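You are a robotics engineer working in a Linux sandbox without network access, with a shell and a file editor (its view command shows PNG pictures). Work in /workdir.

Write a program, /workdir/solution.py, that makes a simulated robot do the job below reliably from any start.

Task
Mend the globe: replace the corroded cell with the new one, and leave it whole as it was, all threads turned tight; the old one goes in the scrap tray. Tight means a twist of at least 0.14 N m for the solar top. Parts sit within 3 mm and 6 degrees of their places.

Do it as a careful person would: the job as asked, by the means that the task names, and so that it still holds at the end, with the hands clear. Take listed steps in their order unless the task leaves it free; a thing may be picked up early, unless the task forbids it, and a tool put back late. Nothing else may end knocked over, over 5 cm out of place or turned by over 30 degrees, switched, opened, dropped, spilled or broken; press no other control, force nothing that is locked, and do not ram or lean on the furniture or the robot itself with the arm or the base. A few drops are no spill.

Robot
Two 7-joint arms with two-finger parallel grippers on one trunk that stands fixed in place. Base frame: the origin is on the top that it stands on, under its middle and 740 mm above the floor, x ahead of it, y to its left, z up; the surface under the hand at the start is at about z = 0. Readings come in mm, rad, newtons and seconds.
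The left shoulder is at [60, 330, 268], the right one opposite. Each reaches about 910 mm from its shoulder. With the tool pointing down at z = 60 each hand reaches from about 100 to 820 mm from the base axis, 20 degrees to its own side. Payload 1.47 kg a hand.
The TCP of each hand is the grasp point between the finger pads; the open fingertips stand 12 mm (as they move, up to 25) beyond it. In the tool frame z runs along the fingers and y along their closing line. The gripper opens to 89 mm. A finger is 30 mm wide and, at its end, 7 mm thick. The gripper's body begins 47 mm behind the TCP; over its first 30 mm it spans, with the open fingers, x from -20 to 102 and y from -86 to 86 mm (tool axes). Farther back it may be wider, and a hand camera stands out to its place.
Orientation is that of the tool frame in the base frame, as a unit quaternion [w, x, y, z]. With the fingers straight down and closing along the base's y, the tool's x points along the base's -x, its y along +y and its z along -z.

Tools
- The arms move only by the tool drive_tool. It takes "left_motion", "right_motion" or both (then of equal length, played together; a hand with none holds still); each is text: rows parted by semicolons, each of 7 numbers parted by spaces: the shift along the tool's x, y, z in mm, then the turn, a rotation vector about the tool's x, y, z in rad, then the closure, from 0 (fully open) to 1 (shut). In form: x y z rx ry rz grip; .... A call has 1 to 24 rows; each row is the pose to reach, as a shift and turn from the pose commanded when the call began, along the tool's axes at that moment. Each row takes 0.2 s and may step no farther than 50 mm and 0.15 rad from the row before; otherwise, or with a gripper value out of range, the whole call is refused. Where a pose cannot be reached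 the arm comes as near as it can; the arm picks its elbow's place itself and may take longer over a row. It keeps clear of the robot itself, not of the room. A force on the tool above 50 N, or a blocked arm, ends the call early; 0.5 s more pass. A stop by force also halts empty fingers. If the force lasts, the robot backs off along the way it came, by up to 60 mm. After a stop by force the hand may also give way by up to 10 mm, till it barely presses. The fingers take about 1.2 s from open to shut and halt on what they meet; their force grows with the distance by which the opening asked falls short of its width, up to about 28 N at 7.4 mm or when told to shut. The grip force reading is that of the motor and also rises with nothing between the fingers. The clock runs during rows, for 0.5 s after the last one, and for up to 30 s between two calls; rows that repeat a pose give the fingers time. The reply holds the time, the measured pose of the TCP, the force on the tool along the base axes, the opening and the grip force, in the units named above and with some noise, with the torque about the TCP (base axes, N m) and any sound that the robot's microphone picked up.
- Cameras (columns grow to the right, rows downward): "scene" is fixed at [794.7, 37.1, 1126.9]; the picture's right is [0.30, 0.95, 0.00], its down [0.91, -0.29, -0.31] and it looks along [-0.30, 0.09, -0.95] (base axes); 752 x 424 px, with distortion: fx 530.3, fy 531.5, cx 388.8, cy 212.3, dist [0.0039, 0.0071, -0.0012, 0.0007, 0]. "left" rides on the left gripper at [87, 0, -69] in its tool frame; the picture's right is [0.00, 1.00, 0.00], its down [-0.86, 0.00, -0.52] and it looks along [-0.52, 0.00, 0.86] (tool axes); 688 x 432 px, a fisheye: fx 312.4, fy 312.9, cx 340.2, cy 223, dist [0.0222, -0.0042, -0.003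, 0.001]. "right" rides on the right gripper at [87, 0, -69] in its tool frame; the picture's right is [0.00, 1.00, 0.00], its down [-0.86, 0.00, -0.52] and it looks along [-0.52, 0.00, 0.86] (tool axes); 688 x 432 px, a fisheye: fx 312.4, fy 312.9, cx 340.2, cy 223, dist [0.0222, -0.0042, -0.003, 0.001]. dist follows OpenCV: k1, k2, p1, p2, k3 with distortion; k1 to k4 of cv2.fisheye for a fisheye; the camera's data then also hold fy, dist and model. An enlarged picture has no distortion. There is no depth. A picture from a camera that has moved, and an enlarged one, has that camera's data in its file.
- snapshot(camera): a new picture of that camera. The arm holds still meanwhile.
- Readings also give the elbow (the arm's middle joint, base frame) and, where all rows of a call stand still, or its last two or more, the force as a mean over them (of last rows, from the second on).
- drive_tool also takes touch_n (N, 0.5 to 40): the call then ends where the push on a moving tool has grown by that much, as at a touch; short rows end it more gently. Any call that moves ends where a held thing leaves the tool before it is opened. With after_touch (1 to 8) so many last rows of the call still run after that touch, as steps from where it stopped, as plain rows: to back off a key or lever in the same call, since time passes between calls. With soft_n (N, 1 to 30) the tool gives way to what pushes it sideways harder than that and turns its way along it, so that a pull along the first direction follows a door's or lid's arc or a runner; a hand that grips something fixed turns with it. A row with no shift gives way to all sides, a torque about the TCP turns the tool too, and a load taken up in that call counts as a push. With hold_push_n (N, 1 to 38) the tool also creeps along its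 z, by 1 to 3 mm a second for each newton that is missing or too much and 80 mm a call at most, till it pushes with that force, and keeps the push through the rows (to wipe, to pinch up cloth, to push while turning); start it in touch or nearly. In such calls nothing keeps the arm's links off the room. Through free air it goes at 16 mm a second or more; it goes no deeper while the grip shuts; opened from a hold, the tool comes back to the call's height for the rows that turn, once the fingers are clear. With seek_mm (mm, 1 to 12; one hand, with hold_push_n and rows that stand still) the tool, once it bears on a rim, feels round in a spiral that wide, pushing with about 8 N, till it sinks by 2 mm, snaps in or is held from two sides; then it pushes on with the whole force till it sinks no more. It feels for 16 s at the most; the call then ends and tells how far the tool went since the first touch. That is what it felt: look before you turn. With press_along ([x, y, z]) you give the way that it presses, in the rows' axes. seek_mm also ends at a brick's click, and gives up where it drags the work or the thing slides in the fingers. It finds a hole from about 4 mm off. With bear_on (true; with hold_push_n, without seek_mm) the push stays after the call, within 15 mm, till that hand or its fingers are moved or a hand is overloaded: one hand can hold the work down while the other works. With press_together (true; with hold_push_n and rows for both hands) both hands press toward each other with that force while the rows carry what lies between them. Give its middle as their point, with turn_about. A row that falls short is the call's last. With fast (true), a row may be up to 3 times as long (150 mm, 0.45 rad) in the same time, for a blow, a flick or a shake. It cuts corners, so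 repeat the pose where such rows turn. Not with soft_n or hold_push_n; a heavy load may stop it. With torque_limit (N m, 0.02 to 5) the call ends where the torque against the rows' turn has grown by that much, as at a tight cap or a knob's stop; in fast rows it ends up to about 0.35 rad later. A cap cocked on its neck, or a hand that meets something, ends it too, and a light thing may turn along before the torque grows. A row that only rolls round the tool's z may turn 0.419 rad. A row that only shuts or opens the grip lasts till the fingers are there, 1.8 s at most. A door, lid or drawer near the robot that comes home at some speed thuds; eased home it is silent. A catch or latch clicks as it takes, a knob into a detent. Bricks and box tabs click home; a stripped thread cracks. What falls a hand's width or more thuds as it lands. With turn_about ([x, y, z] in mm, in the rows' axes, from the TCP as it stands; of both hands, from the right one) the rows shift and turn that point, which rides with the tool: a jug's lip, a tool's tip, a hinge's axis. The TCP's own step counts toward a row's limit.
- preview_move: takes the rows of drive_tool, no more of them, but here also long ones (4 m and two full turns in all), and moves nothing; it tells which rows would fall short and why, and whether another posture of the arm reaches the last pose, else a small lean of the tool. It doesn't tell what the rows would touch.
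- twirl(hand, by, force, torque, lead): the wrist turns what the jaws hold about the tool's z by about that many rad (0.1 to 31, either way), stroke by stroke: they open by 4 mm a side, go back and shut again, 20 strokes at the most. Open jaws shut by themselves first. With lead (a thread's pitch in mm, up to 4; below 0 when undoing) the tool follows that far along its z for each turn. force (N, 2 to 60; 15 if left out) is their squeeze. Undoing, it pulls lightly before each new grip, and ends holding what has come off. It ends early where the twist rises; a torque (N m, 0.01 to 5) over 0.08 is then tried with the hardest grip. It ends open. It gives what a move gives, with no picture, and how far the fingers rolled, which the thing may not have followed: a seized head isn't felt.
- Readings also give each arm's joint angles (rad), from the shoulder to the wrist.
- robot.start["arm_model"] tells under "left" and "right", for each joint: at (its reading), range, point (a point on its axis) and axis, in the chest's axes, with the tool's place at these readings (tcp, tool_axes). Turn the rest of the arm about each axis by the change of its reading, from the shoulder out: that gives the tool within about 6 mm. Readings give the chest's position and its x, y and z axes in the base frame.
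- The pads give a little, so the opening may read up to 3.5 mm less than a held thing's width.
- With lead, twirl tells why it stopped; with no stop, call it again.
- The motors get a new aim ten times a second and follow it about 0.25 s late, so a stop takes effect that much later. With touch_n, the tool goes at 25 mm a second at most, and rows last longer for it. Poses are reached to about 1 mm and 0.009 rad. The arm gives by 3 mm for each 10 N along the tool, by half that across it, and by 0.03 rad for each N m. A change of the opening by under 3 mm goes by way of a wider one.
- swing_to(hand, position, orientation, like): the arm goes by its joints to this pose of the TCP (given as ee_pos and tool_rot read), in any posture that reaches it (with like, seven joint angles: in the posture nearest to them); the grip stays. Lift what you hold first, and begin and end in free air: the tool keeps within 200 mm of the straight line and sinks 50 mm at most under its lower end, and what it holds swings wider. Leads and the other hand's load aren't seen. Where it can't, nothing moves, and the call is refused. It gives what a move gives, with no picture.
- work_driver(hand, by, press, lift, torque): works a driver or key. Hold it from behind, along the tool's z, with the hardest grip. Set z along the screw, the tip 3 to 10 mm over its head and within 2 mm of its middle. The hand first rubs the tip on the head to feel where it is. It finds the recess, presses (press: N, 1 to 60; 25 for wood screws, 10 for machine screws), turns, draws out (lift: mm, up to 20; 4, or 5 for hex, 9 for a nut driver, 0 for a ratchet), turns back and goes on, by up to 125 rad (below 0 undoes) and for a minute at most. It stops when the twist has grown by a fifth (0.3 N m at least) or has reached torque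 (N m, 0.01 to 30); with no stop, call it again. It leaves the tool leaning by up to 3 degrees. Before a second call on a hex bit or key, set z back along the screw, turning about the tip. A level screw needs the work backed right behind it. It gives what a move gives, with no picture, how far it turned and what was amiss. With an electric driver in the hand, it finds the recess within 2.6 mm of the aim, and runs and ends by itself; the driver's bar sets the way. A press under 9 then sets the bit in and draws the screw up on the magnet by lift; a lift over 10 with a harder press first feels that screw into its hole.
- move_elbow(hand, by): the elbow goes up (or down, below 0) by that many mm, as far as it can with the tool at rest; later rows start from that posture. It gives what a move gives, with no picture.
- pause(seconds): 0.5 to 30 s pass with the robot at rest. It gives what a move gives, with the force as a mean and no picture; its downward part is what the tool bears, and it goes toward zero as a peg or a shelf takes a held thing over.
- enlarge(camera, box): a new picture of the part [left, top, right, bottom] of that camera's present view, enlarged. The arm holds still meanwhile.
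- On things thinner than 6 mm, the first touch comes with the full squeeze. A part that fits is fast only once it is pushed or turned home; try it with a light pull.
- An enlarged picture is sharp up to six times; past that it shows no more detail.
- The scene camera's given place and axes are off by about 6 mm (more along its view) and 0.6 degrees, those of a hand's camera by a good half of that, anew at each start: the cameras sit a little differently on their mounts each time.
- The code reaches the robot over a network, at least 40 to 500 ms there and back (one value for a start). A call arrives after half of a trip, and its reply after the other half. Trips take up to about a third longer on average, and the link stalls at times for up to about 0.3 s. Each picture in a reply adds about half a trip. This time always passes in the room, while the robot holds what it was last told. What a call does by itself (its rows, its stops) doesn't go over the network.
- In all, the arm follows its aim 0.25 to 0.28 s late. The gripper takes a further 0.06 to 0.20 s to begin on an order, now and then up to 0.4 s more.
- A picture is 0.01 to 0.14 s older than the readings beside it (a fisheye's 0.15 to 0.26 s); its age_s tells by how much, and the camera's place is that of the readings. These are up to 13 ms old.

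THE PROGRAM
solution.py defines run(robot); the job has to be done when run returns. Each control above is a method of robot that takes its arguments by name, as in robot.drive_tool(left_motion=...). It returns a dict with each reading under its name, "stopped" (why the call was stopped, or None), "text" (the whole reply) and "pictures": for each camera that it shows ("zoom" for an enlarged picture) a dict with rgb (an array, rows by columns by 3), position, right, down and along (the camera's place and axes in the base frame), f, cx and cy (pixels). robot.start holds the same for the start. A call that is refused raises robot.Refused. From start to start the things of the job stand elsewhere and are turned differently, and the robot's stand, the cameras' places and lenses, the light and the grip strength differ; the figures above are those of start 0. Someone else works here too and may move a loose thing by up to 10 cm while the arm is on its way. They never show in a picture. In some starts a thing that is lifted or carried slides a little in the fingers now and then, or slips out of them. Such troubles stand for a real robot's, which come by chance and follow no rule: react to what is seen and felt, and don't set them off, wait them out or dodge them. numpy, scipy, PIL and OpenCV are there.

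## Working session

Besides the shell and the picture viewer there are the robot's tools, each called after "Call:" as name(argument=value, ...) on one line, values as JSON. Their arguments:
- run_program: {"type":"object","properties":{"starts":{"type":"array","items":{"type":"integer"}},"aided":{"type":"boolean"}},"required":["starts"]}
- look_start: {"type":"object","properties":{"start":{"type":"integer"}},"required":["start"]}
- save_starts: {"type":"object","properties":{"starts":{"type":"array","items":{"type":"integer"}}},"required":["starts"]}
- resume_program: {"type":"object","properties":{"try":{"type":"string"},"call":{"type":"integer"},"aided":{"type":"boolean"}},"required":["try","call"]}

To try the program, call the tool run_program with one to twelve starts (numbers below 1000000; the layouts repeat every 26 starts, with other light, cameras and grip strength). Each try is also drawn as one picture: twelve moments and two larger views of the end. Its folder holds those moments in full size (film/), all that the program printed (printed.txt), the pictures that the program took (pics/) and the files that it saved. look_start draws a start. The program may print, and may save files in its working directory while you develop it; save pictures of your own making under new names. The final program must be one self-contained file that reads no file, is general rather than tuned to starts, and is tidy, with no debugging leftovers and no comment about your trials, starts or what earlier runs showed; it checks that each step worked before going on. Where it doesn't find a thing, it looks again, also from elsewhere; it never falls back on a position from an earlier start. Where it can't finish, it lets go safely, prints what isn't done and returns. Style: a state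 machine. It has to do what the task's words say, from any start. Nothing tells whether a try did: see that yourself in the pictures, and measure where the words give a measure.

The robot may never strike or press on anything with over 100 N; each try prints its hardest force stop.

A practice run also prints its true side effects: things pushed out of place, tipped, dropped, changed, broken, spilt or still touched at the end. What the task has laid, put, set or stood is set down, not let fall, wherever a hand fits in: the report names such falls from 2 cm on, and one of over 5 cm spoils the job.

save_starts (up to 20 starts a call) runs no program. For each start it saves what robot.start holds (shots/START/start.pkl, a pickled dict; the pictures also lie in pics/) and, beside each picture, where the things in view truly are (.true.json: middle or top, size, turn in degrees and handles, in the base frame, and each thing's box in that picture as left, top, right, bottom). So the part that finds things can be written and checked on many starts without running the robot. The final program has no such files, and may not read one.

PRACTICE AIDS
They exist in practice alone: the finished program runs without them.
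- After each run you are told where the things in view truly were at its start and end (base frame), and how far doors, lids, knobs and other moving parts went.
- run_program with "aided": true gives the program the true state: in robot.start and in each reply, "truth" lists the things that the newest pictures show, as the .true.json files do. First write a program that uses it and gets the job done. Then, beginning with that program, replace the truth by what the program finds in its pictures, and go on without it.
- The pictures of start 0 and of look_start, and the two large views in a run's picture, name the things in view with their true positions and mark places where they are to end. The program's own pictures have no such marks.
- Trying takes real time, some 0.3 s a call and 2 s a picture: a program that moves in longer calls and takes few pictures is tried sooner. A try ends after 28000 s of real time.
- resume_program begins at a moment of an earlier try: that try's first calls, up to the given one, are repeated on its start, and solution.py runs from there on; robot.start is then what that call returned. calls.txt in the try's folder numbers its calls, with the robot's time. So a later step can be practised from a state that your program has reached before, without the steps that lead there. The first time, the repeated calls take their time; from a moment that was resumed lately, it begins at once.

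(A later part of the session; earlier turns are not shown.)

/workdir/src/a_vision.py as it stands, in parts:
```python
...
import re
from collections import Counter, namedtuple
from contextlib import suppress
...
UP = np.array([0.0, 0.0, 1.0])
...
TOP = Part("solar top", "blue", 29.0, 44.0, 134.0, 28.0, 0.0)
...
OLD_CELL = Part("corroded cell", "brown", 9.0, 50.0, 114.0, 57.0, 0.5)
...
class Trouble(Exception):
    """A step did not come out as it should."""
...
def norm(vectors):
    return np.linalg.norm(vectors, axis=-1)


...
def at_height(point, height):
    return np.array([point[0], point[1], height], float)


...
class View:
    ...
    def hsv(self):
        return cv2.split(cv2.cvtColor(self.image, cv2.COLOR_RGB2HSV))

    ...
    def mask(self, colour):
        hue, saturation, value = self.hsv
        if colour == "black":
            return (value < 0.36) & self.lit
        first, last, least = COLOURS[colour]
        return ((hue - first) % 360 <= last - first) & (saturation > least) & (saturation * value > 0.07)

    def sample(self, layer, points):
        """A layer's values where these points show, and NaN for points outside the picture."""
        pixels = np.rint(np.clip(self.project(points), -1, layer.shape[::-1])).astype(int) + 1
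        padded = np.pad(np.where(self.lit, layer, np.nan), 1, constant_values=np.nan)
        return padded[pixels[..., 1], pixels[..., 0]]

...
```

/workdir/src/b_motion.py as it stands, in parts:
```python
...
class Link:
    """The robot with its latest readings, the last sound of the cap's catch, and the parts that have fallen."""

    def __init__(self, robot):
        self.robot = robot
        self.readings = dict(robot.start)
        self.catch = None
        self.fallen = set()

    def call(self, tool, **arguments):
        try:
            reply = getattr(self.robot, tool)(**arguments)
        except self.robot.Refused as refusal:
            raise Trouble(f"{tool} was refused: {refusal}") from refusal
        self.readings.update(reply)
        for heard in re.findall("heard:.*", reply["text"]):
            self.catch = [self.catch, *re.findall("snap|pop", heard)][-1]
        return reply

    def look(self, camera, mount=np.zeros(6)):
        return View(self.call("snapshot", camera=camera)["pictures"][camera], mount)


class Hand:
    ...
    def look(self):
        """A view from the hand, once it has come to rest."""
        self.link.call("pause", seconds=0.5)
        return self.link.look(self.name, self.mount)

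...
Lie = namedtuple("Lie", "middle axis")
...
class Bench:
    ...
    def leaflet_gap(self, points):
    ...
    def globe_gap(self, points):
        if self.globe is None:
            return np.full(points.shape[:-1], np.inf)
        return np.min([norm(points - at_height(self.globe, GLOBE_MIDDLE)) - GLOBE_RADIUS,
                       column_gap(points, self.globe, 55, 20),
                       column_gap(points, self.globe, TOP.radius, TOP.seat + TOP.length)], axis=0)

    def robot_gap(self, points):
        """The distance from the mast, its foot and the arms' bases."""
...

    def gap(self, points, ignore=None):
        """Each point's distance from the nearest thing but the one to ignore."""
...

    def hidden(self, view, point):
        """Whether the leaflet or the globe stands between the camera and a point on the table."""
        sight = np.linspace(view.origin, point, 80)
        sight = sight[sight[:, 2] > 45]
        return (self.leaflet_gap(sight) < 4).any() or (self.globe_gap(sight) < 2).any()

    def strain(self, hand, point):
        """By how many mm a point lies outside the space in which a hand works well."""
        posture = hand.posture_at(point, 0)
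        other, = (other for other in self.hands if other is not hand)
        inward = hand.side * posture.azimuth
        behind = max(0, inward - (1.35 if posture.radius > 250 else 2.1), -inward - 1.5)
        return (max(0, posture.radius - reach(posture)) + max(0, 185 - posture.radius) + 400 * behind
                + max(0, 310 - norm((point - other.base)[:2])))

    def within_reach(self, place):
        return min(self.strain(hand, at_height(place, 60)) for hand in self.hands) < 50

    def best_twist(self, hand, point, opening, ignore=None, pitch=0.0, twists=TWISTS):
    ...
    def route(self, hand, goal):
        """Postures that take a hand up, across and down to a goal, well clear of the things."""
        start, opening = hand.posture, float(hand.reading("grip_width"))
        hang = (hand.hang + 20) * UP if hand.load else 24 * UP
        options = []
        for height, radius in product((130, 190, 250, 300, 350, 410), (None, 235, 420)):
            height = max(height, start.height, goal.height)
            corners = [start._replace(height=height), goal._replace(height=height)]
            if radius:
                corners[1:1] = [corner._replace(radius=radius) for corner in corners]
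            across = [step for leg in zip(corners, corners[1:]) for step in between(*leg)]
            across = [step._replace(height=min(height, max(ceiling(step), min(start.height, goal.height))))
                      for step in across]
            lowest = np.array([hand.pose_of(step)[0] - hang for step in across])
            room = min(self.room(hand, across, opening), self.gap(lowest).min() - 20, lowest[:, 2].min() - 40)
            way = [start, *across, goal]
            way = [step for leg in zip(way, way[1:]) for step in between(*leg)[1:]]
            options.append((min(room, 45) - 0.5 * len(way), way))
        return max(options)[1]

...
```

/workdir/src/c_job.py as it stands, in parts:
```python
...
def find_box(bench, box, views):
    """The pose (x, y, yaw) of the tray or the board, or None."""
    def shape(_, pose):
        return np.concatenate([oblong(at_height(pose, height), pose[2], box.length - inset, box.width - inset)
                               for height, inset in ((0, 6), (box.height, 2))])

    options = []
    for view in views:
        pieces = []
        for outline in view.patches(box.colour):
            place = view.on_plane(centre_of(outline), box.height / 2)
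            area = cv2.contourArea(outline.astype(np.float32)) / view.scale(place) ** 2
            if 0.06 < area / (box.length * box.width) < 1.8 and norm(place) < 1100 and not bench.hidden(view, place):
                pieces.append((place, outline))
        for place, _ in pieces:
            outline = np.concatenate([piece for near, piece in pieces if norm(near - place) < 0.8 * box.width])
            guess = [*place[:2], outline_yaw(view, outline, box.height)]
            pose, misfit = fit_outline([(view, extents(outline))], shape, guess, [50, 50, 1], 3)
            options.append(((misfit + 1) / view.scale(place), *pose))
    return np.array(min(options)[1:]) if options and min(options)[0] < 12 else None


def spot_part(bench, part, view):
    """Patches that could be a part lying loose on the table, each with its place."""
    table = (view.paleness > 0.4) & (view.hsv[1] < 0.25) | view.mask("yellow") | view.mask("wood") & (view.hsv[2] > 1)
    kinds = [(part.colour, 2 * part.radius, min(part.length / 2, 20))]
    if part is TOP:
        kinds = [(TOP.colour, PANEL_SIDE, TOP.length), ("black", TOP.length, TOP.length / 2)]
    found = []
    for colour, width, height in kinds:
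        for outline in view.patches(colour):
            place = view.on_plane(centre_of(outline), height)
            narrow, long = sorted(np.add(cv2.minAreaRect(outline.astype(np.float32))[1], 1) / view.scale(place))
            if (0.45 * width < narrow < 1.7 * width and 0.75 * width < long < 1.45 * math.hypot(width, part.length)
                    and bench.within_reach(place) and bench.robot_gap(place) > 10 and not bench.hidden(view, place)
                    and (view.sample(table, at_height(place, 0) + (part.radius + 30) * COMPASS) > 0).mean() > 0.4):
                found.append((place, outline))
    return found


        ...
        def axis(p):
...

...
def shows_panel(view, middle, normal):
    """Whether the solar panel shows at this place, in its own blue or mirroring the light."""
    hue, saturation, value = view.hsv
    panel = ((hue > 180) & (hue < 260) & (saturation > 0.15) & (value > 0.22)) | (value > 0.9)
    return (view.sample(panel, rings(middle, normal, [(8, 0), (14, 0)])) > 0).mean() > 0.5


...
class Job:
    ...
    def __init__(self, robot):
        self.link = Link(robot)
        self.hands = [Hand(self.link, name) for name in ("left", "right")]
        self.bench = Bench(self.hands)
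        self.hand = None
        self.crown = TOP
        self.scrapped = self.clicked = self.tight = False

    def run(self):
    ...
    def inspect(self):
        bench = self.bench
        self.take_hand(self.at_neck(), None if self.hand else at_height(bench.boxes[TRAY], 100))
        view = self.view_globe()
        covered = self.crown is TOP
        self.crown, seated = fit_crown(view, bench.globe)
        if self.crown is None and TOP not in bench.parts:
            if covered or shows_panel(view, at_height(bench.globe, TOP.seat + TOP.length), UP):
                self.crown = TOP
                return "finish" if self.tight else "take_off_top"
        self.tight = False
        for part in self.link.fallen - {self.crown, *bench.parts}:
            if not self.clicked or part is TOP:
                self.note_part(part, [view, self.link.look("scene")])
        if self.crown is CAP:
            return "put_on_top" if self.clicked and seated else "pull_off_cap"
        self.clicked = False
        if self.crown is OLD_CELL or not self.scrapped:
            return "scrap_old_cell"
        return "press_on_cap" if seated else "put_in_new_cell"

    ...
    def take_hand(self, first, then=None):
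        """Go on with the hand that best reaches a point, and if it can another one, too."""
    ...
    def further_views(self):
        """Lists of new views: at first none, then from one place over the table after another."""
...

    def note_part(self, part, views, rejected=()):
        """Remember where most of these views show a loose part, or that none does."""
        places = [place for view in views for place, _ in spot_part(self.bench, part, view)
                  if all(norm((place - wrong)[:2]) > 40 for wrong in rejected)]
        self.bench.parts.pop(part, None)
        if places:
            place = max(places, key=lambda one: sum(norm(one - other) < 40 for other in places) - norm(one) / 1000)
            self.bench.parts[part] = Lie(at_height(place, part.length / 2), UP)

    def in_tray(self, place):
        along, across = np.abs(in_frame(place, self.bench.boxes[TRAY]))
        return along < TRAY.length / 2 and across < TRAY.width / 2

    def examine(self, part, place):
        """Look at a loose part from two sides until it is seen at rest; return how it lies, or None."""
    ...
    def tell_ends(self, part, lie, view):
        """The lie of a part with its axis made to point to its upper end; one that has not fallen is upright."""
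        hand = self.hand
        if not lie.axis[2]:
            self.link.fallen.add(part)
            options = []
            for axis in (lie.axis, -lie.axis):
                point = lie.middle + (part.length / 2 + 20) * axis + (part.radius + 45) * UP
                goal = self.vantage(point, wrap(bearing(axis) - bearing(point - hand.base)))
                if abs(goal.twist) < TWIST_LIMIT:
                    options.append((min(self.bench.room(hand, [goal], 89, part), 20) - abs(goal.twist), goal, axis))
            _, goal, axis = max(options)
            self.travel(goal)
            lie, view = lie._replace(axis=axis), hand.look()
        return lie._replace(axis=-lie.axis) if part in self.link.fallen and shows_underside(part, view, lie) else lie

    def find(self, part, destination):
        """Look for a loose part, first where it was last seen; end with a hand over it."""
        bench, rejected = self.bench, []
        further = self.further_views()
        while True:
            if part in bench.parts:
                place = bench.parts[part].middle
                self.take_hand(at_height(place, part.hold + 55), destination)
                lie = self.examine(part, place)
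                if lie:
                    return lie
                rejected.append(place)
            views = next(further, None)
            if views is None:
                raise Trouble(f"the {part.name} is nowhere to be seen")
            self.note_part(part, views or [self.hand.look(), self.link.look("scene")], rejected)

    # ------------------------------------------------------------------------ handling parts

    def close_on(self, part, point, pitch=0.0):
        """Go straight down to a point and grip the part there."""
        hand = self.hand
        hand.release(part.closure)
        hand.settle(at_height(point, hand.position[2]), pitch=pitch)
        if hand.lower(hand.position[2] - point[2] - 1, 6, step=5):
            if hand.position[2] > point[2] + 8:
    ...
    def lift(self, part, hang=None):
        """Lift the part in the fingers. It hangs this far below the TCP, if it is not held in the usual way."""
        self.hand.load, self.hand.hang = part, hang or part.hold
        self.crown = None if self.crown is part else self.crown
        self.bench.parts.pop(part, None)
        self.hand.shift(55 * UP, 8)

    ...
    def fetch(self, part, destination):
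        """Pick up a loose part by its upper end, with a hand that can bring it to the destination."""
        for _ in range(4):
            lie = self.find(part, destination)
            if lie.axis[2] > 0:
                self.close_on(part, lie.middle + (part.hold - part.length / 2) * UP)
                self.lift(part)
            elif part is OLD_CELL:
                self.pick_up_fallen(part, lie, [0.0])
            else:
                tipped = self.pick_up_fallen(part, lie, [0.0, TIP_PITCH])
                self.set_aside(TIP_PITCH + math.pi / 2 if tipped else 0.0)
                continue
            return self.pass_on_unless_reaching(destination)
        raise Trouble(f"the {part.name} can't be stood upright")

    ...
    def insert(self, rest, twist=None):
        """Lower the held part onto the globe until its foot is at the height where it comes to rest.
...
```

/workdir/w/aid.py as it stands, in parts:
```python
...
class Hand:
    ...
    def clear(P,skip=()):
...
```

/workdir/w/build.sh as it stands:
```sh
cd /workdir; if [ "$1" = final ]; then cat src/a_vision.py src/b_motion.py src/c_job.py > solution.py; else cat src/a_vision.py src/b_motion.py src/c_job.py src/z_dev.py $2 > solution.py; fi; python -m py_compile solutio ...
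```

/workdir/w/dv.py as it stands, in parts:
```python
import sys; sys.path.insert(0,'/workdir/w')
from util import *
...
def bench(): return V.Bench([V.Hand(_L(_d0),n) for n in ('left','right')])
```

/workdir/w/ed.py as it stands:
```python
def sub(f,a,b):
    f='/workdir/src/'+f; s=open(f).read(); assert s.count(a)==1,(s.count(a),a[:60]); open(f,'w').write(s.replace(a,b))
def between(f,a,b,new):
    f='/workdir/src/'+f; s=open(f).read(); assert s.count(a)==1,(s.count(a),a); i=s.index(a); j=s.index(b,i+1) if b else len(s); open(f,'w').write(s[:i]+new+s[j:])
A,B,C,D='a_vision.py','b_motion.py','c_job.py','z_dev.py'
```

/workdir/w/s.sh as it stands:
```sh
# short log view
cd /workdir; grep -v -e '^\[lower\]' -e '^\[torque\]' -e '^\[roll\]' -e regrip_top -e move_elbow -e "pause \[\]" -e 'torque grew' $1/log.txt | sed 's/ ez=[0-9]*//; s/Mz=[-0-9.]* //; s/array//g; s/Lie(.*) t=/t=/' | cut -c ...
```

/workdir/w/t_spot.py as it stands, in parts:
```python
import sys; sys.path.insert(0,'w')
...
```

```bash
cd /workdir && cat > /tmp/e.py <<'EOF'
import sys; sys.path.insert(0,'/workdir/w')
from ed import *
sub(A,"from collections import Counter, namedtuple","from collections import Counter, defaultdict, namedtuple")
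sub(B,'the last sound of the cap\'s catch, and the parts that have fallen."""','the last sound of the cap\'s catch, and where parts have fallen."""')
sub(B,"self.fallen = set()","self.fallen = {}")
sub(B,"self.link.fallen.add(part)","self.link.fallen[part] = at_height(self.position, 0)")
sub(B,"product((130, 190, 250, 300, 350, 410), (None, 235, 420))","product((130, 190, 250, 280, 320, 360, 410), (None, 235, 420))")
sub(B,"self.gap(lowest).min() - 20, lowest","self.gap(lowest).min() + 25, lowest")
sub(C,"self.link.fallen.add(part)","self.link.fallen[part] = lie.middle")
sub(C,"for part in self.link.fallen - {","for part in self.link.fallen.keys() - {")
sub(C,"            if 0.06 < area / (box.length * box.width) < 1.8 and norm(place) < 1100 and not bench.hidden(view, place):\n","            if 0.06 < area / (box.length * box.width) < 1.8 and bench.could_lie_at(place, view):\n")
sub(C,'''    table = (view.paleness > 0.4) & (view.hsv[1] < 0.25) | view.mask("yellow") | view.mask("wood") & (view.hsv[2] > 1)
''','''    hue, saturation, value = view.hsv
    ground = (view.paleness > 0.4) & (saturation < 0.25) | view.mask("yellow") | (abs(hue - 44) < 19) & (value > 0.9)
''')
sub(C,'''                    and bench.within_reach(place) and bench.robot_gap(place) > 10 and not bench.hidden(view, place)
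                    and (view.sample(table,''','''                    and bench.could_lie_at(place, view)
                    and (view.sample(ground,''')
between(B,"    def hidden(self, view, point):","    def strain","")
sub(B,'''    def within_reach(self, place):
        return min(self.strain(hand, at_height(place, 60)) for hand in self.hands) < 50
''','''    def could_lie_at(self, place, view):
        """Whether a place on the table is free, within reach, and not behind the leaflet or the globe in a view."""
        sight = np.linspace(view.origin, place, 80)
        sight = sight[sight[:, 2] > 45]
        return (min(self.strain(hand, at_height(place, 60)) for hand in self.hands) < 50
                and min(self.robot_gap(place), self.globe_gap(place)) > 5
                and (self.leaflet_gap(sight) > 4).all() and (self.globe_gap(sight) > 2).all())
''')
between(C,"    def note_part(","    def in_tray",'''    def note_part(self, part, views):
        """Remember where most of these views show a loose part, or that none does."""
        places = [place for view in views for place, _ in spot_part(self.bench, part, view)
                  if all(norm((place - wrong)[:2]) > 40 for wrong in self.searched[part])]
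        self.bench.parts.pop(part, None)
        if places:
            near = self.link.fallen.get(part, self.bench.globe)
            place = max(places, key=lambda one: (norm(one - places) < 40).sum() - norm(one - near) / 500)
            self.bench.parts[part] = Lie(at_height(place, part.length / 2), UP)

''')
between(C,"    def find(self","    # ------------------------------------------------------------------------ handling",'''    def find(self, part, destination):
        """Look for a loose part, first where it was last seen; end with a hand over it."""
        further = self.further_views()
        while True:
            if part in self.bench.parts:
                place = self.bench.parts[part].middle
                self.take_hand(at_height(place, part.hold + 55), destination)
                self.searched[part].append(self.bench.parts.pop(part).middle)
                lie = self.examine(part, place)
                if lie:
                    self.searched[part].clear()
                    return lie
            views = next(further, None)
            if views is None:
                self.searched[part].clear()
                raise Trouble(f"the {part.name} is nowhere to be seen")
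            self.note_part(part, views or [self.hand.look(), self.link.look("scene")])

''')
sub(C,"        self.crown = TOP\n        self.scrapped =","        self.crown = TOP\n        self.searched = defaultdict(list)\n        self.scrapped =")
sub(C,'''            lie = self.find(part, destination)
            if lie.axis[2] > 0:''','''            lie = self.find(part, destination)
            if part is OLD_CELL:
                self.scrapped = self.in_tray(lie.middle)
            if lie.axis[2] > 0:''')
sub(C,'''        self.crown = None if self.crown is part else self.crown
''','''        self.crown = None if self.crown is part else self.crown
        self.scrapped = self.scrapped and part is not OLD_CELL
''')
EOF
python /tmp/e.py && python w/t_spot.py runs/024_start59 OLD_CELL 325 365; python w/t_spot.py runs/024_start52 TOP 585 670; python w/t_sur.py 0 40
```

```text
326.7 left ['scrap_old_cell', 'look', 'look'] [array([189., 171.]), array([245.,  23.]), array([121., 203.])] true [184. 170.  13.]
332.7 left ['view_globe', 'look', 'look'] [array([186., 165.])] true [184. 170.  13.]
342.2 left ['examine', 'look', 'look'] [array([186., 168.])] true [184. 170.  13.]
347.9 left ['examine', 'look', 'look'] [array([246.,  22.]), array([187., 171.]), array([123.,  65.])] true [184. 170.  13.]
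354.0 left ['examine', 'look', 'look'] [array([183., 164.])] true [184. 170.  13.]
358.8 left ['examine', 'look', 'look'] [array([183., 167.])] true [184. 170.  13.]
364.6 left ['examine', 'look', 'look'] [array([186., 167.]), array([ 66., 157.]), array([197., 297.])] true [184. 170.  13.]
593.8 left ['view_globe', 'look', 'look'] [] true [ 318. -160.   29.]
593.8 scene ['run', 'inspect', 'look'] [array([-53., 138.]), array([348., 821.]), array([ 333., -167.])] true [ 318. -160.   29.]
613.6 left ['view_globe', 'look', 'look'] [] true [ 318. -160.   29.]
631.5 left ['view_globe', 'look', 'look'] [] true [ 318. -160.   29.]
655.1 scene ['run', 'survey', 'look'] [array([356., 829.]), array([ 335., -165.])] true [ 318. -160.   29.]
656.7 left ['survey', 'look', 'look'] [] true [ 318. -160.   29.]
658.2 right ['survey', 'look', 'look'] [array([ 315., -157.])] true [ 318. -160.   29.]
668.3 left ['further_views', 'look', 'look'] [array([ 297., -159.])] true [ 318. -160.   29.]
668.3 scene ['survey', 'further_views', 'look'] [] true [ 318. -160.   29.]
0 [2. 6.] [-3. -3.] [-4.  4.] [14. -5.] [ 0. -3.] [-3.  4.] | false [2, 3, 7] 1.7
1 [2. 3.] [ 33. -18.] [-3. -0.] [13. -4.] [-7.  2.] [-1.  2.] | false [1, 0, 3] 1.8
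2 [1. 2.] [-8.  1.] [-3. -2.] [-2.  1.] [5. 5.] [ 3. -1.] | false [1, 1, 1] 1.7
3 [-2. -5.] [-7.  1.] [-2. -1.] [-3. -5.] [ 3. -3.] | false [2, 0, 2] 2.0
4 [-2. -1.] [-2. -9.] [-0. -1.] [-5. -5.] [-6. -0.] [2. 5.] | false [5, 0, 3] 1.8
5 [ 0. 10.] [ 4. -2.] [504. 232.   1.] [-1. 11.] [-3.  1.] [4. 2.] | false [1, 1, 2] 1.6
6 [-10.   4.] [-4.  4.] [ 385. -485.] [-5.  2.] | false [1, 2, 2] 1.5
7 [-21.  13.] [-2.  5.] [ 2. -2.] [-13.  12.] [-3.  0.] | false [5, 5, 6] 1.6
8 [ -7. -13.] [1. 6.] [ -3. -10.] [ -2. -11.] [4. 1.] [2. 1.] | false [1, 2, 6] 1.8
9 [-2.  2.] [-2. -0.] [-3.  4.] [-3.  1.] [-5.  1.] | false [2, 0, 1] 1.9
10 [ 4. -9.] [ 1. -5.] [-0.  2.] [ -3. -15.] [ 3. -2.] | false [1, 1, 7] 1.5
11 [-13.  -0.] [-6. -7.] [-6. -4.] [ 0. -9.] [-10.  -3.] [-2. 15.] | false [4, 1, 1] 1.8
12 [ 5. 12.] [37. -8.] [-5.  7.] [-2.  8.] [-2.  5.] [5. 8.] | false [0, 3, 6] 1.5
13 [ 1. 12.] [-23.   3.] [-9.  7.] [-19.   6.] [7. 7.] | false [0, 0, 4] 1.5
14 [18. 17.] [-7.  4.] [ 4. -1.] [-2.  6.] [ 4. -3.] [ 1. -3.] | false [0, 0, 5] 1.7
15 [-18.   6.] [89. -1.] [-13.   4.] [-16.   6.] [ 1. -6.] | false [3, 2, 4] 1.8
16 [-11.  -1.] [-7.  4.] [724. -85.   3.] [-21.  -8.] [ 1. -1.] [4. 9.] | false [0, 1, 4] 1.9
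17 [3. 1.] None [-6. -4.] [-1.  7.] [-4. -4.] [ 8. 14.] | false [2, 0, 6] 1.8
18 [-5.  7.] [4. 0.] [ 2. -2.] [-6. 12.] [ 3. -1.] [-0. -2.] | false [5, 2, 2] 1.8
19 [-1. -4.] [-2. -5.] [589. 208.   0.] [-21. -20.] [ 3. -4.] [-8.  2.] | false [0, 0, 3] 1.5
20 [22. 15.] [ 57. -15.] [ 1. -1.] [18. 12.] [-3.  1.] | false [4, 0, 5] 1.4
21 [-1.  2.] [-1. 17.] [770. -96.   0.] [ 4. 12.] [ 1. -1.] [-22. 768.] | false [0, 0, 1] 1.8
22 [-9. -2.] [  1. -14.] [ 733. -118.    0.] [21.  0.] [  6. -10.] [ 0. -1.] | false [1, 0, 2] 1.9
23 [ 1. -9.] [-8. -6.] [-7.  1.] [ 10. -17.] [-7.  1.] [ 3. -0.] | false [4, 0, 3] 1.7
24 [-15.  -7.] [ 4. -2.] [279. -43.   1.] [-27.  -6.] [15. -4.] | false [3, 4, 3] 1.8
25 [1. 5.] None [-2.  1.] [-1.  5.] [-1.  1.] [1. 7.] | false [4, 1, 2] 1.7
26 [0. 5.] [ 2. -1.] [3. 2.] [ -6. -14.] [-1.  2.] [5. 3.] | false [3, 1, 4] 1.8
27 [10.  9.] [6. 2.] [-4. -5.] [ 4. -3.] [-2.  5.] [-3. -5.] | false [1, 1, 4] 1.9
28 [4. 4.] [-5.  3.] [-1.  4.] [-0. -3.] [-11.   2.] [-3.  6.] | false [1, 0, 2] 1.6
29 [-7.  0.] [-20.   4.] [ 1. -0.] [-16.   0.] | false [5, 0, 8] 1.6
30 [ 3. -2.] [  4. -15.] [ 5. -7.] [12. -4.] [ 4. -6.] [2. 6.] | false [3, 1, 3] 1.7
31 [-6. 10.] [6. 3.] [506. 235.   1.] [-19.  -4.] [-1.  3.] [-5.  0.] | false [3, 1, 2] 1.8
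32 [3. 4.] [-2.  2.] [-2. -1.] [5. 4.] | false [2, 2, 3] 1.8
33 [0. 8.] [ 6. 10.] [ 2. -1.] [5. 6.] [-10.  -7.] | false [3, 3, 4] 1.8
34 None [-4. -2.] [20. -8.] [ 22. -10.] [ -7. -14.] | false [5, 2, 4] 2.1
35 [-7.  6.] [-10.  11.] [-4. 13.] [0. 1.] [-6. -0.] | false [4, 1, 4] 1.6
36 [1. 7.] [-3. -8.] [-5. -3.] [-1.  4.] [-4. -4.] [-0.  6.] | false [4, 0, 3] 1.6
37 [-9. -0.] [-1.  3.] [-2.  0.] [  4. -10.] [-3.  2.] [ 4. 13.] | false [3, 2, 4] 1.6
38 [ 7. 12.] [ 46. -20.] [-2. -2.] [-9.  7.] [-1. -2.] [1. 9.] | false [2, 1, 5] 1.8
39 [-7.  4.] [-26.  12.] [-5.  1.] [-22.   5.] [-4. -3.] | false [2, 0, 6] 1.9
```

```bash
cd /workdir && sh w/build.sh dev w/x_drop.py
```

```text
1548 solution.py
```

Call:
run_program(starts=[52,54,58,60,63,64,66,67], aided=true)

```text
start 52: the program ran to its end; ended at 656 s after 400 calls; force stops 0; side effects: none; picture: runs/025_start52/film.png
truly, at the start (base frame, mm): globe lantern middle [304.0, 105.0, 72.0], turned 70.0 degrees; new cell middle [600.0, 191.0, 25.0], turned 35.0 degrees; solar top middle [304.0, 105.0, 156.0], turned 70.0 degrees; scrap tray top [212.0, -86.0, 4.0], turned 68.0 degrees; scrap tray middle [212.0, -86.0, 14.0], turned 68.0 degrees; cell board middle [427.0, 244.0, 12.0], turned 76.0 degrees
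truly, at the end (base frame, mm): globe lantern middle [305.0, 105.0, 72.0], turned 71.0 degrees; solar top middle [305.0, 105.0, 156.0], turned 6.0 degrees; corroded cell middle [213.0, -88.0, 29.0], turned 61.0 degrees; scrap tray top [212.0, -86.0, 4.0], turned 68.0 degrees; globe lantern leaflet middle [428.0, 511.0, 133.0], turned 46.0 degrees; cell board middle [427.0, 244.0, 12.0], turned 76.0 degrees
press_on_cap: the contact cap slipped out of the hand
put_on_top: the solar top slipped out of the hand
The globe is mended: new cell in, cap clicked home, top tight, old cell in the tray.

start 54: the program ran to its end; ended at 560 s after 342 calls; force stops 0; side effects: none; picture: runs/025_start54/film.png
truly, at the start (base frame, mm): globe lantern middle [454.0, 111.0, 72.0], turned 61.0 degrees; new cell middle [315.0, 222.0, 25.0], turned 38.0 degrees; solar top middle [454.0, 111.0, 156.0], turned 61.0 degrees; scrap tray top [191.0, 26.0, 4.0], turned 37.0 degrees; scrap tray middle [191.0, 26.0, 14.0], turned 37.0 degrees
truly, at the end (base frame, mm): globe lantern middle [455.0, 110.0, 72.0], turned 62.0 degrees; solar top middle [455.0, 110.0, 156.0], turned 0.0 degrees; corroded cell middle [191.0, 25.0, 29.0], turned 49.0 degrees; scrap tray top [191.0, 26.0, 4.0], turned 37.0 degrees; globe lantern leaflet middle [390.0, 531.0, 133.0], turned 56.0 degrees; cell board middle [533.0, 311.0, 12.0], turned 29.0 degrees
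pull_off_cap: the contact cap slipped out of the hand
scrap_old_cell: the corroded cell slipped out of the hand
The globe is mended: new cell in, cap clicked home, top tight, old cell in the tray.

start 58: the program ran to its end; ended at 673 s after 404 calls; force stops 0; side effects: none; picture: runs/025_start58/film.png
truly, at the start (base frame, mm): globe lantern middle [116.0, -129.0, 72.0], turned -86.0 degrees; new cell middle [12.0, -141.0, 25.0], turned 171.0 degrees; solar top middle [116.0, -129.0, 156.0], turned -86.0 degrees; scrap tray top [224.0, 172.0, 4.0], turned -115.0 degrees; globe lantern leaflet middle [428.0, -352.0, 133.0], turned -71.0 degrees
truly, at the end (base frame, mm): globe lantern middle [115.0, -127.0, 72.0], turned -88.0 degrees; contact cap middle [115.0, -127.0, 157.0], turned -101.0 degrees; solar top middle [115.0, -127.0, 156.0], turned -81.0 degrees; corroded cell middle [223.0, 172.0, 29.0], turned -141.0 degrees; scrap tray top [224.0, 172.0, 4.0], turned -115.0 degrees; globe lantern leaflet middle [428.0, -352.0, 133.0], turned -71.0 degrees; cell board middle [180.0, -270.0, 12.0], turned -90.0 degrees
pull_off_cap: the contact cap slipped out of the hand
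scrap_old_cell: the corroded cell is left for the other hand
put_on_top: the solar top slipped out of the hand
The globe is mended: new cell in, cap clicked home, top tight, old cell in the tray.

start 60: the program ran to its end; ended at 729 s after 413 calls; force stops 0; side effects: none; picture: runs/025_start60/film.png
truly, at the start (base frame, mm): globe lantern middle [160.0, -26.0, 72.0], turned -145.0 degrees; new cell middle [197.0, -219.0, 33.0], turned 113.0 degrees; solar top middle [160.0, -26.0, 156.0], turned -145.0 degrees; scrap tray top [231.0, 217.0, 4.0], turned -62.0 degrees; globe lantern leaflet middle [434.0, -307.0, 133.0], turned -85.0 degrees; cell board middle [231.0, -218.0, 12.0], turned -94.0 degrees; scrap tray middle [231.0, 217.0, 14.0], turned -62.0 degrees
truly, at the end (base frame, mm): globe lantern middle [161.0, -24.0, 72.0], turned -146.0 degrees; new cell middle [161.0, -24.0, 139.0], turned 150.0 degrees; contact cap middle [161.0, -24.0, 157.0], turned -74.0 degrees; solar top middle [161.0, -24.0, 156.0], turned -109.0 degrees; corroded cell middle [230.0, 215.0, 29.0], turned -118.0 degrees; scrap tray top [231.0, 217.0, 4.0], turned -62.0 degrees; globe lantern leaflet middle [434.0, -307.0, 133.0], turned -85.0 degrees; scrap tray middle [231.0, 217.0, 14.0], turned -62.0 degrees; cell board middle [231.0, -218.0, 12.0], turned -94.0 degrees
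put_in_new_cell: the new cell slipped out of the hand
put_on_top: the solar top slipped out of the hand
The globe is mended: new cell in, cap clicked home, top tight, old cell in the tray.

start 63: the program ran to its end; ended at 787 s after 384 calls; force stops 0; side effects: globe dead on the floor; scrap tray was pushed out of place; globe dead was dropped, not set down; scrap tray was dropped, not set down; picture: runs/025_start63/film.png
truly, at the start (base frame, mm): globe lantern middle [486.0, 36.0, 72.0], turned 30.0 degrees; new cell middle [429.0, 194.0, 25.0], turned -138.0 degrees; solar top middle [486.0, 36.0, 156.0], turned 30.0 degrees; scrap tray top [254.0, -57.0, 4.0], turned 19.0 degrees; scrap tray middle [254.0, -57.0, 14.0], turned 19.0 degrees; cell board middle [559.0, 209.0, 12.0], turned 58.0 degrees
truly, at the end (base frame, mm): globe lantern middle [489.0, 38.0, 72.0], turned 29.0 degrees; new cell middle [429.0, 194.0, 25.0], turned -138.0 degrees; contact cap middle [192.0, 72.0, 13.0], turned -160.0 degrees; solar top middle [276.0, 151.0, 22.0], turned 53.0 degrees; corroded cell middle [297.0, -652.0, -731.0], turned -22.0 degrees; scrap tray top [355.0, -529.0, -736.0], turned 142.0 degrees; globe lantern leaflet middle [506.0, 508.0, 133.0], turned 31.0 degrees
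take_off_top: the solar top slipped out of the hand
scrap_old_cell: the corroded cell slipped out of the hand
scrap_old_cell: the scrap tray is not where it was
scrap_old_cell: the scrap tray is not where it was
scrap_old_cell: the right arm did not get where it was sent
scrap_old_cell: the scrap tray is not where it was
while clearing the hand: the right arm did not get where it was sent
while clearing the hand: the right arm did not get where it was sent
scrap_old_cell: the scrap tray is not where it was
while clearing the hand: the right arm did not get where it was sent
while clearing the hand: the right arm did not get where it was sent
while clearing the hand: the right arm did not get where it was sent
Not finished: the corroded cell is not in the scrap tray; the new cell is not in place under its cap; the solar top is not screwed tight

start 64: the program ran to its end; ended at 570 s after 389 calls; force stops 0; side effects: none; picture: runs/025_start64/film.png
truly, at the start (base frame, mm): globe lantern middle [284.0, 69.0, 72.0], turned 25.0 degrees; new cell middle [411.0, 195.0, 33.0], turned -123.0 degrees; solar top middle [284.0, 69.0, 156.0], turned 25.0 degrees; scrap tray top [129.0, -61.0, 4.0], turned 54.0 degrees; cell board middle [423.0, 239.0, 12.0], turned 40.0 degrees; globe lantern leaflet middle [365.0, 488.0, 133.0], turned 55.0 degrees
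truly, at the end (base frame, mm): globe lantern middle [284.0, 69.0, 72.0], turned 24.0 degrees; new cell middle [285.0, 69.0, 139.0], turned -103.0 degrees; solar top middle [284.0, 69.0, 156.0], turned -20.0 degrees; corroded cell middle [129.0, -63.0, 29.0], turned -2.0 degrees; scrap tray top [129.0, -61.0, 4.0], turned 54.0 degrees; globe lantern leaflet middle [365.0, 488.0, 133.0], turned 55.0 degrees; cell board middle [423.0, 239.0, 12.0], turned 40.0 degrees
press_on_cap: the contact cap slipped out of the hand
put_on_top: the solar top slipped out of the hand
The globe is mended: new cell in, cap clicked home, top tight, old cell in the tray.

start 66: the program ran to its end; ended at 504 s after 331 calls; force stops 0; side effects: none; picture: runs/025_start66/film.png
truly, at the start (base frame, mm): globe lantern middle [155.0, 153.0, 72.0], turned 107.0 degrees; new cell middle [317.0, 116.0, 25.0], turned 49.0 degrees; solar top middle [155.0, 153.0, 156.0], turned 107.0 degrees; scrap tray top [116.0, -87.0, 4.0], turned 50.0 degrees; globe lantern leaflet middle [322.0, 504.0, 133.0], turned 58.0 degrees; cell board middle [407.0, 194.0, 12.0], turned 44.0 degrees
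truly, at the end (base frame, mm): globe lantern middle [150.0, 151.0, 72.0], turned 108.0 degrees; new cell middle [272.0, 160.0, 9.0], turned 13.0 degrees; contact cap middle [522.0, 340.0, 13.0], turned 169.0 degrees; solar top middle [331.0, -18.0, 22.0], turned 146.0 degrees; corroded cell middle [114.0, -88.0, 29.0], turned 160.0 degrees; scrap tray top [116.0, -87.0, 4.0], turned 50.0 degrees; scrap tray middle [116.0, -87.0, 14.0], turned 50.0 degrees; cell board middle [407.0, 194.0, 12.0], turned 44.0 degrees; globe lantern leaflet middle [322.0, 504.0, 133.0], turned 58.0 degrees
scrap_old_cell: the corroded cell is left for the other hand
put_in_new_cell: the new cell slipped out of the hand
put_in_new_cell: the left arm did not get where it was sent
put_in_new_cell: the left arm did not get where it was sent
put_in_new_cell: the hand met something on its way down to the new cell
put_in_new_cell: the hand met something on its way down to the new cell
put_in_new_cell: the hand met something on its way down to the new cell
Not finished: the new cell is not in place under its cap; the solar top is not screwed tight

start 67: the program ran to its end; ended at 794 s after 503 calls; force stops 0; side effects: globe dead was dropped, not set down; picture: runs/025_start67/film.png
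truly, at the start (base frame, mm): globe lantern middle [176.0, -41.0, 72.0], turned -78.0 degrees; new cell middle [289.0, -136.0, 25.0], turned -9.0 degrees; solar top middle [176.0, -41.0, 156.0], turned -78.0 degrees; scrap tray top [192.0, 140.0, 4.0], turned -92.0 degrees; globe lantern leaflet middle [428.0, -429.0, 133.0], turned -94.0 degrees; scrap tray middle [192.0, 140.0, 14.0], turned -92.0 degrees; cell board middle [204.0, -283.0, 12.0], turned -65.0 degrees
truly, at the end (base frame, mm): globe lantern middle [178.0, -43.0, 72.0], turned -75.0 degrees; new cell middle [178.0, -43.0, 139.0], turned 136.0 degrees; contact cap middle [178.0, -43.0, 157.0], turned -111.0 degrees; solar top middle [178.0, -43.0, 156.0], turned -51.0 degrees; corroded cell middle [276.0, 111.0, 9.0], turned -4.0 degrees; scrap tray top [193.0, 140.0, 4.0], turned -92.0 degrees; globe lantern leaflet middle [421.0, -433.0, 133.0], turned -92.0 degrees; cell board middle [204.0, -283.0, 12.0], turned -65.0 degrees
scrap_old_cell: the corroded cell slipped out of the hand
scrap_old_cell: the hand met something on its way down to the corroded cell
press_on_cap: the contact cap slipped out of the hand
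press_on_cap: the right arm did not get where it was sent
The globe is mended: new cell in, cap clicked home, top tight, old cell in the tray.
```

```bash
cd /workdir && sh w/s.sh runs/025_start63 230 | sed -n '/DROP/,$p' | grep -v -e '^\[inspect' -e calibrate | head -40
```

```text
DROP solar top [276.7 151.5 102.6]
PRINT take_off_top: the solar top slipped out of the hand
[recover] -> None t=179.8 l p=[278.6 149.9 163.6] b=2.08 F=[-0.1 -0.2  0.6] w=26.7 
[close_on] contact cap [486.32  36.87 171.  ] -> None t=205.9 l p=[486.4  36.8 170.9] b=2.09 F=[ 1.6 -1.  -0.9] w=34.1 
    > 208.8 drive_tool ['heard: pop']
[set_down] [190.  70.   0.] 0.0 -> None t=233.0 l p=[191.3  72.7  86.7] b=-0.75 F=[0.1 0.4 0.5] w=62.1 
[close_on] corroded cell [486.4   36.85 171.  ] -> None t=266.6 l p=[485.9  36.2 171.1] b=0.01 F=[0.  0.2 0.6] w=18.0 
DROP corroded cell [236.7 -64.9 209.5]
    > 274.8 drive_tool ['heard: thud']
PRINT scrap_old_cell: the corroded cell slipped out of the hand
[recover] -> None t=282.5 l p=[236.3 -63.4 268.2] b=-0.00 F=[1.  1.1 0.8] w=26.9 
[examine] corroded cell [211.8  -74.04  25.  ] -> t=348.4 r p=[206.2 -72.6 112. ] b=-0.25 F=[-0.7 -0.6  0.2] w=88.4 ERR corroded cell [-0.57 -2.11 -4.  ] (([206.43, -77.11,   9.  ]), ([ 0.48, -0.88,  0.  ])) tilt=90
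[close_on] corroded cell [206.43 -77.11  29.  ] 0.0 -> None t=371.5 r p=[206.  -77.6  29.3] b=1.02 F=[ 0.1 -0.5  0.7] w=20.4 
    > 373.0 drive_tool ['stopped in row 3 (right hand): the held thing left the tool; the commanded pose is now the measured one']
[pick_up_fallen] corroded cell Lie(middle=([206.43, -77.11,   9.  ]), axis=([ 0.48, -0.88,  0.  ])) [0.0] -> False t=373.0 r p=[205.4 -78.2  37.5] b=1.02 F=[-0.2  0.8 -1.9] w=20.4 
PRINT scrap_old_cell: the scrap tray is not where it was
[set_down] [ 380. -210.    0.] 0.0 -> None t=394.4 r p=[ 380.7 -210.1   89.9] b=1.20 F=[ 0.6 -1.   0.5] w=44.2 
[recover] -> None t=394.4 r p=[ 380.7 -210.1   89.9] b=1.20 F=[ 0.6 -1.   0.5] w=44.2 
[survey] -> inspect t=413.7 r p=[ 320.  -425.4  379. ] b=1.00 F=[ 0.2  0.2 -0.6] w=44.2 ERR globe lantern [-8.89 -5.42] leaf=[544.8  413.8    0.54] boxes={'scrap tray': ([ 423.47, -209.52,    3.13]), 'cell board': ([558.94, 208.66
[examine] corroded cell [ 380. -210.   25.] -> t=445.0 r p=[ 382.9 -209.2  111.3] b=0.74 F=[ 0.  -0.1 -0.1] w=88.6 ERR corroded cell [-1.84 -1.52 -4.  ] (([ 380.16, -210.52,    9.  ]), ([0., 1., 0.])) tilt=90
[close_on] corroded cell [ 380.16 -210.52   29.  ] 0.0 -> None t=470.9 r p=[ 379.9 -210.4   29.4] b=1.21 F=[ 1.   0.3 -0.3] w=20.3 
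[pick_up_fallen] corroded cell Lie(middle=([ 380.16, -210.52,    9.  ]), axis=([0., 1., 0.])) [0.0] -> False t=473.2 r p=[ 380.5 -210.6   83.9] b=1.21 F=[ 0.   0.3 -1.5] w=20.3 
PRINT scrap_old_cell: the scrap tray is not where it was
[set_down] [290. -30.   0.] 0.0 -> None t=493.1 r p=[290.9 -29.5 124.3] b=1.20 F=[-0.2 -0.4 -0.3] w=44.7 
[recover] -> None t=493.1 r p=[290.9 -29.5 124.3] b=1.20 F=[-0.2 -0.4 -0.3] w=44.7 
[survey] -> inspect t=514.5 r p=[ 322.2 -423.   382.6] b=0.99 F=[-0.5  0.   0.8] w=44.7 ERR globe lantern [-8.47 -4.92] leaf=[544.8  413.8    0.54] boxes={'scrap tray': ([336.08,  10.86,   0.6 ]), 'cell board': ([558.95, 208.65,  
[examine] corroded cell [290. -30.  25.] -> t=545.0 r p=[296.4 -26.4 109.6] b=0.97 F=[ 0.4  0.6 -1. ] w=88.8 ERR corroded cell [ 0.38 -1.97 -4.  ] (([298.38, -31.97,   9.  ]), ([ 0.61, -0.79,  0.  ])) tilt=90
[close_on] corroded cell [298.38 -31.97  29.  ] 0.0 -> None t=559.9 r p=[298.1 -32.4  29.2] b=1.35 F=[-0.5 -0.6  2.4] w=20.3 
    > 561.9 drive_tool ['stopped in row 6 (right hand): the held thing left the tool; the commanded pose is now the measured one']
[pick_up_fallen] corroded cell Lie(middle=([298.38, -31.97,   9.  ]), axis=([ 0.61, -0.79,  0.  ])) [0.0] -> False t=561.9 r p=[295.3 -34.1  58.5] b=1.34 F=[-1.8 -0.4 -2.9] w=20.3 
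    > 563.5 drive_tool ['stopped in row 2 (right hand): the held thing left the tool; the commanded pose is now the measured one']
PRINT scrap_old_cell: the right arm did not get where it was sent
[set_down] [ 420. -160.    0.] 0.0 -> None t=580.1 r p=[ 420.5 -160.4   89.1] b=1.50 F=[-0.4 -0.3 -0.8] w=44.4 
[recover] -> None t=580.1 r p=[ 420.5 -160.4   89.1] b=1.50 F=[-0.4 -0.3 -0.8] w=44.4 
[examine] corroded cell [ 420. -160.   25.] -> t=600.3 r p=[ 419.8 -154.7  112. ] b=1.34 F=[-0.3 -0.4  0.3] w=88.7 ERR corroded cell [-0.11 -2.04 -4.  ] (([ 420.89, -160.04,    9.  ]), ([-0.37,  0.93,  0.  ])) tilt=90
[close_on] corroded cell [ 420.89 -160.04   29.  ] 0.0 -> None t=614.8 r p=[ 420.7 -161.    29.2] b=1.52 F=[-0.4 -0.1  1.1] w=20.3 
[pick_up_fallen] corroded cell Lie(middle=([ 420.89, -160.04,    9.  ]), axis=([-0.37,  0.93,  0.  ])) [0.0] -> False t=617.1 r p=[ 420.2 -160.5   84. ] b=1.52 F=[-0.3 -0.3 -1.1] w=20.3 
PRINT scrap_old_cell: the scrap tray is not where it was
    > 629.2 drive_tool ['stopped in row 12 (right hand): the held thing left the tool; the commanded pose is now the measured one']
PRINT while clearing the hand: the right arm did not get where it was sent
```

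```bash
cd /workdir && for s in 66 67; do sh w/s.sh runs/025_start$s 260 | sed -n '/DROP/,$p' | grep -v -e '^\[inspect' -e calibrate | head -32; echo; done
```

```text
DROP new cell [280.7 113.1 279.3]
    > 337.7 drive_tool ['heard: thud']
PRINT put_in_new_cell: the new cell slipped out of the hand
[recover] -> None t=343.2 l p=[279.8 112.7 279.5] b=1.07 F=[-1.  -0.4  0. ] w=26.6 
[examine] new cell [280.63 164.77  25.  ] -> t=365.6 l p=[276.4 115.4  59.4] b=-0.57 F=[ 0.1 -0.5  0.2] w=89.2 ERR new cell [-4.15 -0.99  0.  ] (([267.85, 159.01,   9.  ]), ([-0.22,  0.98, -0.  ])) tilt=90
PRINT put_in_new_cell: the left arm did not get where it was sent
[recover] -> None t=373.0 l p=[266.3 157.1 164.5] b=-0.65 F=[-0.1 -0.3 -0.7] w=89.1 
[examine] new cell [267.85 159.01   9.  ] -> t=393.0 l p=[281.  118.1  64.1] b=-0.59 F=[ 0.6  0.4 -0.2] w=89.1 ERR new cell [-3.26  0.35  0.  ] (([268.74, 160.35,   9.  ]), ([-0.22,  0.98,  0.  ])) tilt=90
PRINT put_in_new_cell: the left arm did not get where it was sent
[recover] -> None t=400.5 l p=[265.9 158.9 162.2] b=-0.66 F=[0.1 0.4 0.6] w=88.7 
[examine] new cell [268.74 160.35   9.  ] -> t=420.1 l p=[282.5 116.   64. ] b=-0.59 F=[ 0.5  0.7 -1. ] w=88.7 ERR new cell [-3.53  0.04  0.  ] (([268.47, 160.04,   9.  ]), ([-0.21,  0.98, -0.  ])) tilt=90
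PRINT put_in_new_cell: the hand met something on its way down to the new cell
[recover] -> None t=431.9 l p=[269.1 159.5 134.1] b=-0.66 F=[-0.2 -1.   0.6] w=70.4 
[examine] new cell [268.47 160.04   9.  ] -> t=452.1 l p=[278.  118.3  61.7] b=-0.58 F=[ 0.9  0.1 -0.5] w=88.6 ERR new cell [-3.09  0.07  0.  ] (([268.91, 160.07,   9.  ]), ([-0.21,  0.98, -0.  ])) tilt=90
PRINT put_in_new_cell: the hand met something on its way down to the new cell
[recover] -> None t=467.2 l p=[269.4 159.1 133.7] b=-0.66 F=[ 0.  -0.3  0.9] w=70.8 
[examine] new cell [268.91 160.07   9.  ] -> t=487.6 l p=[280.1 117.3  66.8] b=-0.59 F=[-0.1 -0.1 -0.6] w=88.5 ERR new cell [-3.39 -0.    0.  ] (([268.61, 160.  ,   9.  ]), ([-0.21,  0.98, -0.  ])) tilt=90
PRINT put_in_new_cell: the hand met something on its way down to the new cell
[recover] -> None t=499.6 l p=[265.2 159.7 138.1] b=-0.67 F=[ 0.   0.4 -0.6] w=71.4 
PRINT Not finished: the new cell is not in place under its cap; the solar top is not screwed tight
END 503.6 cpu 37.218379349

DROP corroded cell [278.6 144.  209.9]
    > 212.9 drive_tool ['heard: thud, thud']
PRINT scrap_old_cell: the corroded cell slipped out of the hand
[recover] -> None t=218.9 l p=[278.8 143.  269.1] b=0.49 F=[1. 0. 0.] w=26.9 
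[examine] corroded cell [273.68 105.23  25.  ] -> t=234.6 l p=[276.4 106.9 111.8] b=0.37 F=[-0.8 -0.3  0.2] w=88.6 ERR corroded cell [-1.73  3.17  0.  ] (([274.27, 114.17,   9.  ]), ([0.08, 1.  , 0.  ])) tilt=90
PRINT scrap_old_cell: the hand met something on its way down to the corroded cell
[recover] -> None t=252.1 l p=[273.9 115.1 112. ] b=-0.86 F=[ 0.2 -0.5 -0.4] w=70.5 
[examine] new cell [ 289.51 -137.61   25.  ] -> t=301.3 r p=[ 286.3 -135.7  111.2] b=-1.95 F=[0.6 0.  0.1] w=88.6 ERR new cell [0.21 0.19 0.  ] (([ 289.21, -135.81,   25.  ]), ([0., 0., 1.])) tilt=0
[close_on] new cell [ 289.21 -135.81   57.  ] -> None t=312.3 r p=[ 289.1 -135.9   57.1] b=-1.96 F=[0.3 0.6 0. ] w=18.1 
   held new cell [ 0.  0. 57.] true [-0.36 -0.12 56.6 ] tilt 0
[insert] 114.0 -> None t=338.7 r p=[176.2 -42.3 171. ] b=-0.00 F=[ 0.4 -0.1  1. ] w=18.1 
[examine] contact cap [470. 100.  13.] -> t=368.1 r p=[467.7 187.2  83.9] b=-0.00 F=[-0.7 -0.4 -0.1] w=88.8 ERR contact cap [ 0.16 -1.6   0.  ] (([468.16, 188.4 ,  13.  ]), ([0., 0., 1.])) tilt=0
[close_on] contact cap [468.16 188.4   27.  ] -> None t=382.0 r p=[467.2 188.8  26.5] b=0.00 F=[0.8 0.3 0.3] w=34.2 
DROP contact cap [337.5 110.4 280. ]
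    > 389.9 drive_tool ['heard: thud']
PRINT press_on_cap: the contact cap slipped out of the hand
[recover] -> None t=396.0 r p=[338.8 110.1 279.1] b=-0.00 F=[0.4 0.  0. ] w=27.0 
[examine] contact cap [581.44  53.74  13.  ] -> t=422.6 r p=[607.4  60.4  77.8] b=-0.98 F=[-0.6 -0.2  0.2] w=88.9 ERR contact cap [ 0.42 -0.7   0.  ] (([577.42,  72.3 ,  17.  ]), ([ 0.94, -0.35,  0.  ])) tilt=88
[close_on] contact cap [577.42  72.3   29.  ] 0.0 -> None t=436.5 r p=[577.2  71.9  29.6] b=-1.02 F=[-0.1  0.5  0.3] w=33.6 
[pick_up_fallen] contact cap Lie(middle=([577.42,  72.3 ,  17.  ]), axis=([ 0.94, -0.35,  0.  ])) [0.0, -0.47] -> False t=438.6 r p=[577.3  72.4  85. ] b=-1.02 F=[0.6 0.8 0.2] w=33.6 
[set_down] [560. -80.   0.] 0.0 -> None t=451.3 r p=[559.5 -81.1  89. ] b=-1.19 F=[ 0.1  0.1 -0.6] w=62.8 
[examine] contact cap [560. -80.  13.] -> t=467.8 r p=[ 584.5 -102.4   77. ] b=-1.15 F=[-0.1  0.3 -0.6] w=88.8 ERR contact cap [-0.34 -1.04  0.  ] (([560.66, -81.04,  17.  ]), ([ 0.74, -0.68,  0.  ])) tilt=88
[close_on] contact cap [560.66 -81.04  29.  ] 0.0 -> None t=482.7 r p=[561.1 -81.2  28.6] b=-1.20 F=[-0.2  0.1  0.2] w=33.4 
[pick_up_fallen] contact cap Lie(middle=([560.66, -81.04,  17.  ]), axis=([ 0.74, -0.68,  0.  ])) [0.0, -0.47] -> False t=484.8 r p=[562.  -81.   82.9] b=-1.20 F=[ 0.   0.8 -1. ] w=33.4 
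[set_down] [550. -30.   0.] 0.0 -> None t=496.7 r p=[548.4 -28.7  87.4] b=-1.20 F=[-0.2  0.4 -0.3] w=62.7 
[examine] contact cap [550. -30.  13.] -> t=513.2 r p=[571.2 -48.7  78.3] b=-1.16 F=[-0.3 -0.1  0. ] w=88.8 ERR contact cap [ 0.43 -1.65  0.  ] (([547.43, -29.65,  17.  ]), ([ 0.79, -0.61,  0.  ])) tilt=88
[close_on] contact cap [558.49 -38.23  31.  ] -0.47 -> None t=527.4 r p=[558.1 -38.1  31.7] b=-1.18 F=[0.5 0.  1.3] w=34.2 
[pick_up_fallen] contact cap Lie(middle=([547.43, -29.65,  17.  ]), axis=([ 0.79, -0.61,  0.  ])) [0.0, -0.47] -> True t=529.5 r p=[557.9 -38.1  85. ] b=-1.18 F=[-0.7 -1.   0.6] w=34.2 
[set_down] [ 580. -120.    0.] 1.1007963267948966 -> None t=544.0 r p=[ 579.7 -121.1   86.8] b=-1.50 F=[-1.   0.2  0.1] w=62.0 
[examine] contact cap [ 580. -120.   13.] -> t=557.5 r p=[ 587.9 -135.3   82.8] b=0.37 F=[ 0.4 -0.5 -0.4] w=88.9 ERR contact cap [ 0.2  -0.95  0.  ] (([ 587.2 , -134.95,   13.  ]), ([0., 0., 1.])) tilt=0
    > 563.2 drive_tool ['the right forearm leant on something, up to 13 N']
    > 564.3 drive_tool ['the right forearm leant on something, up to 16 N']
```

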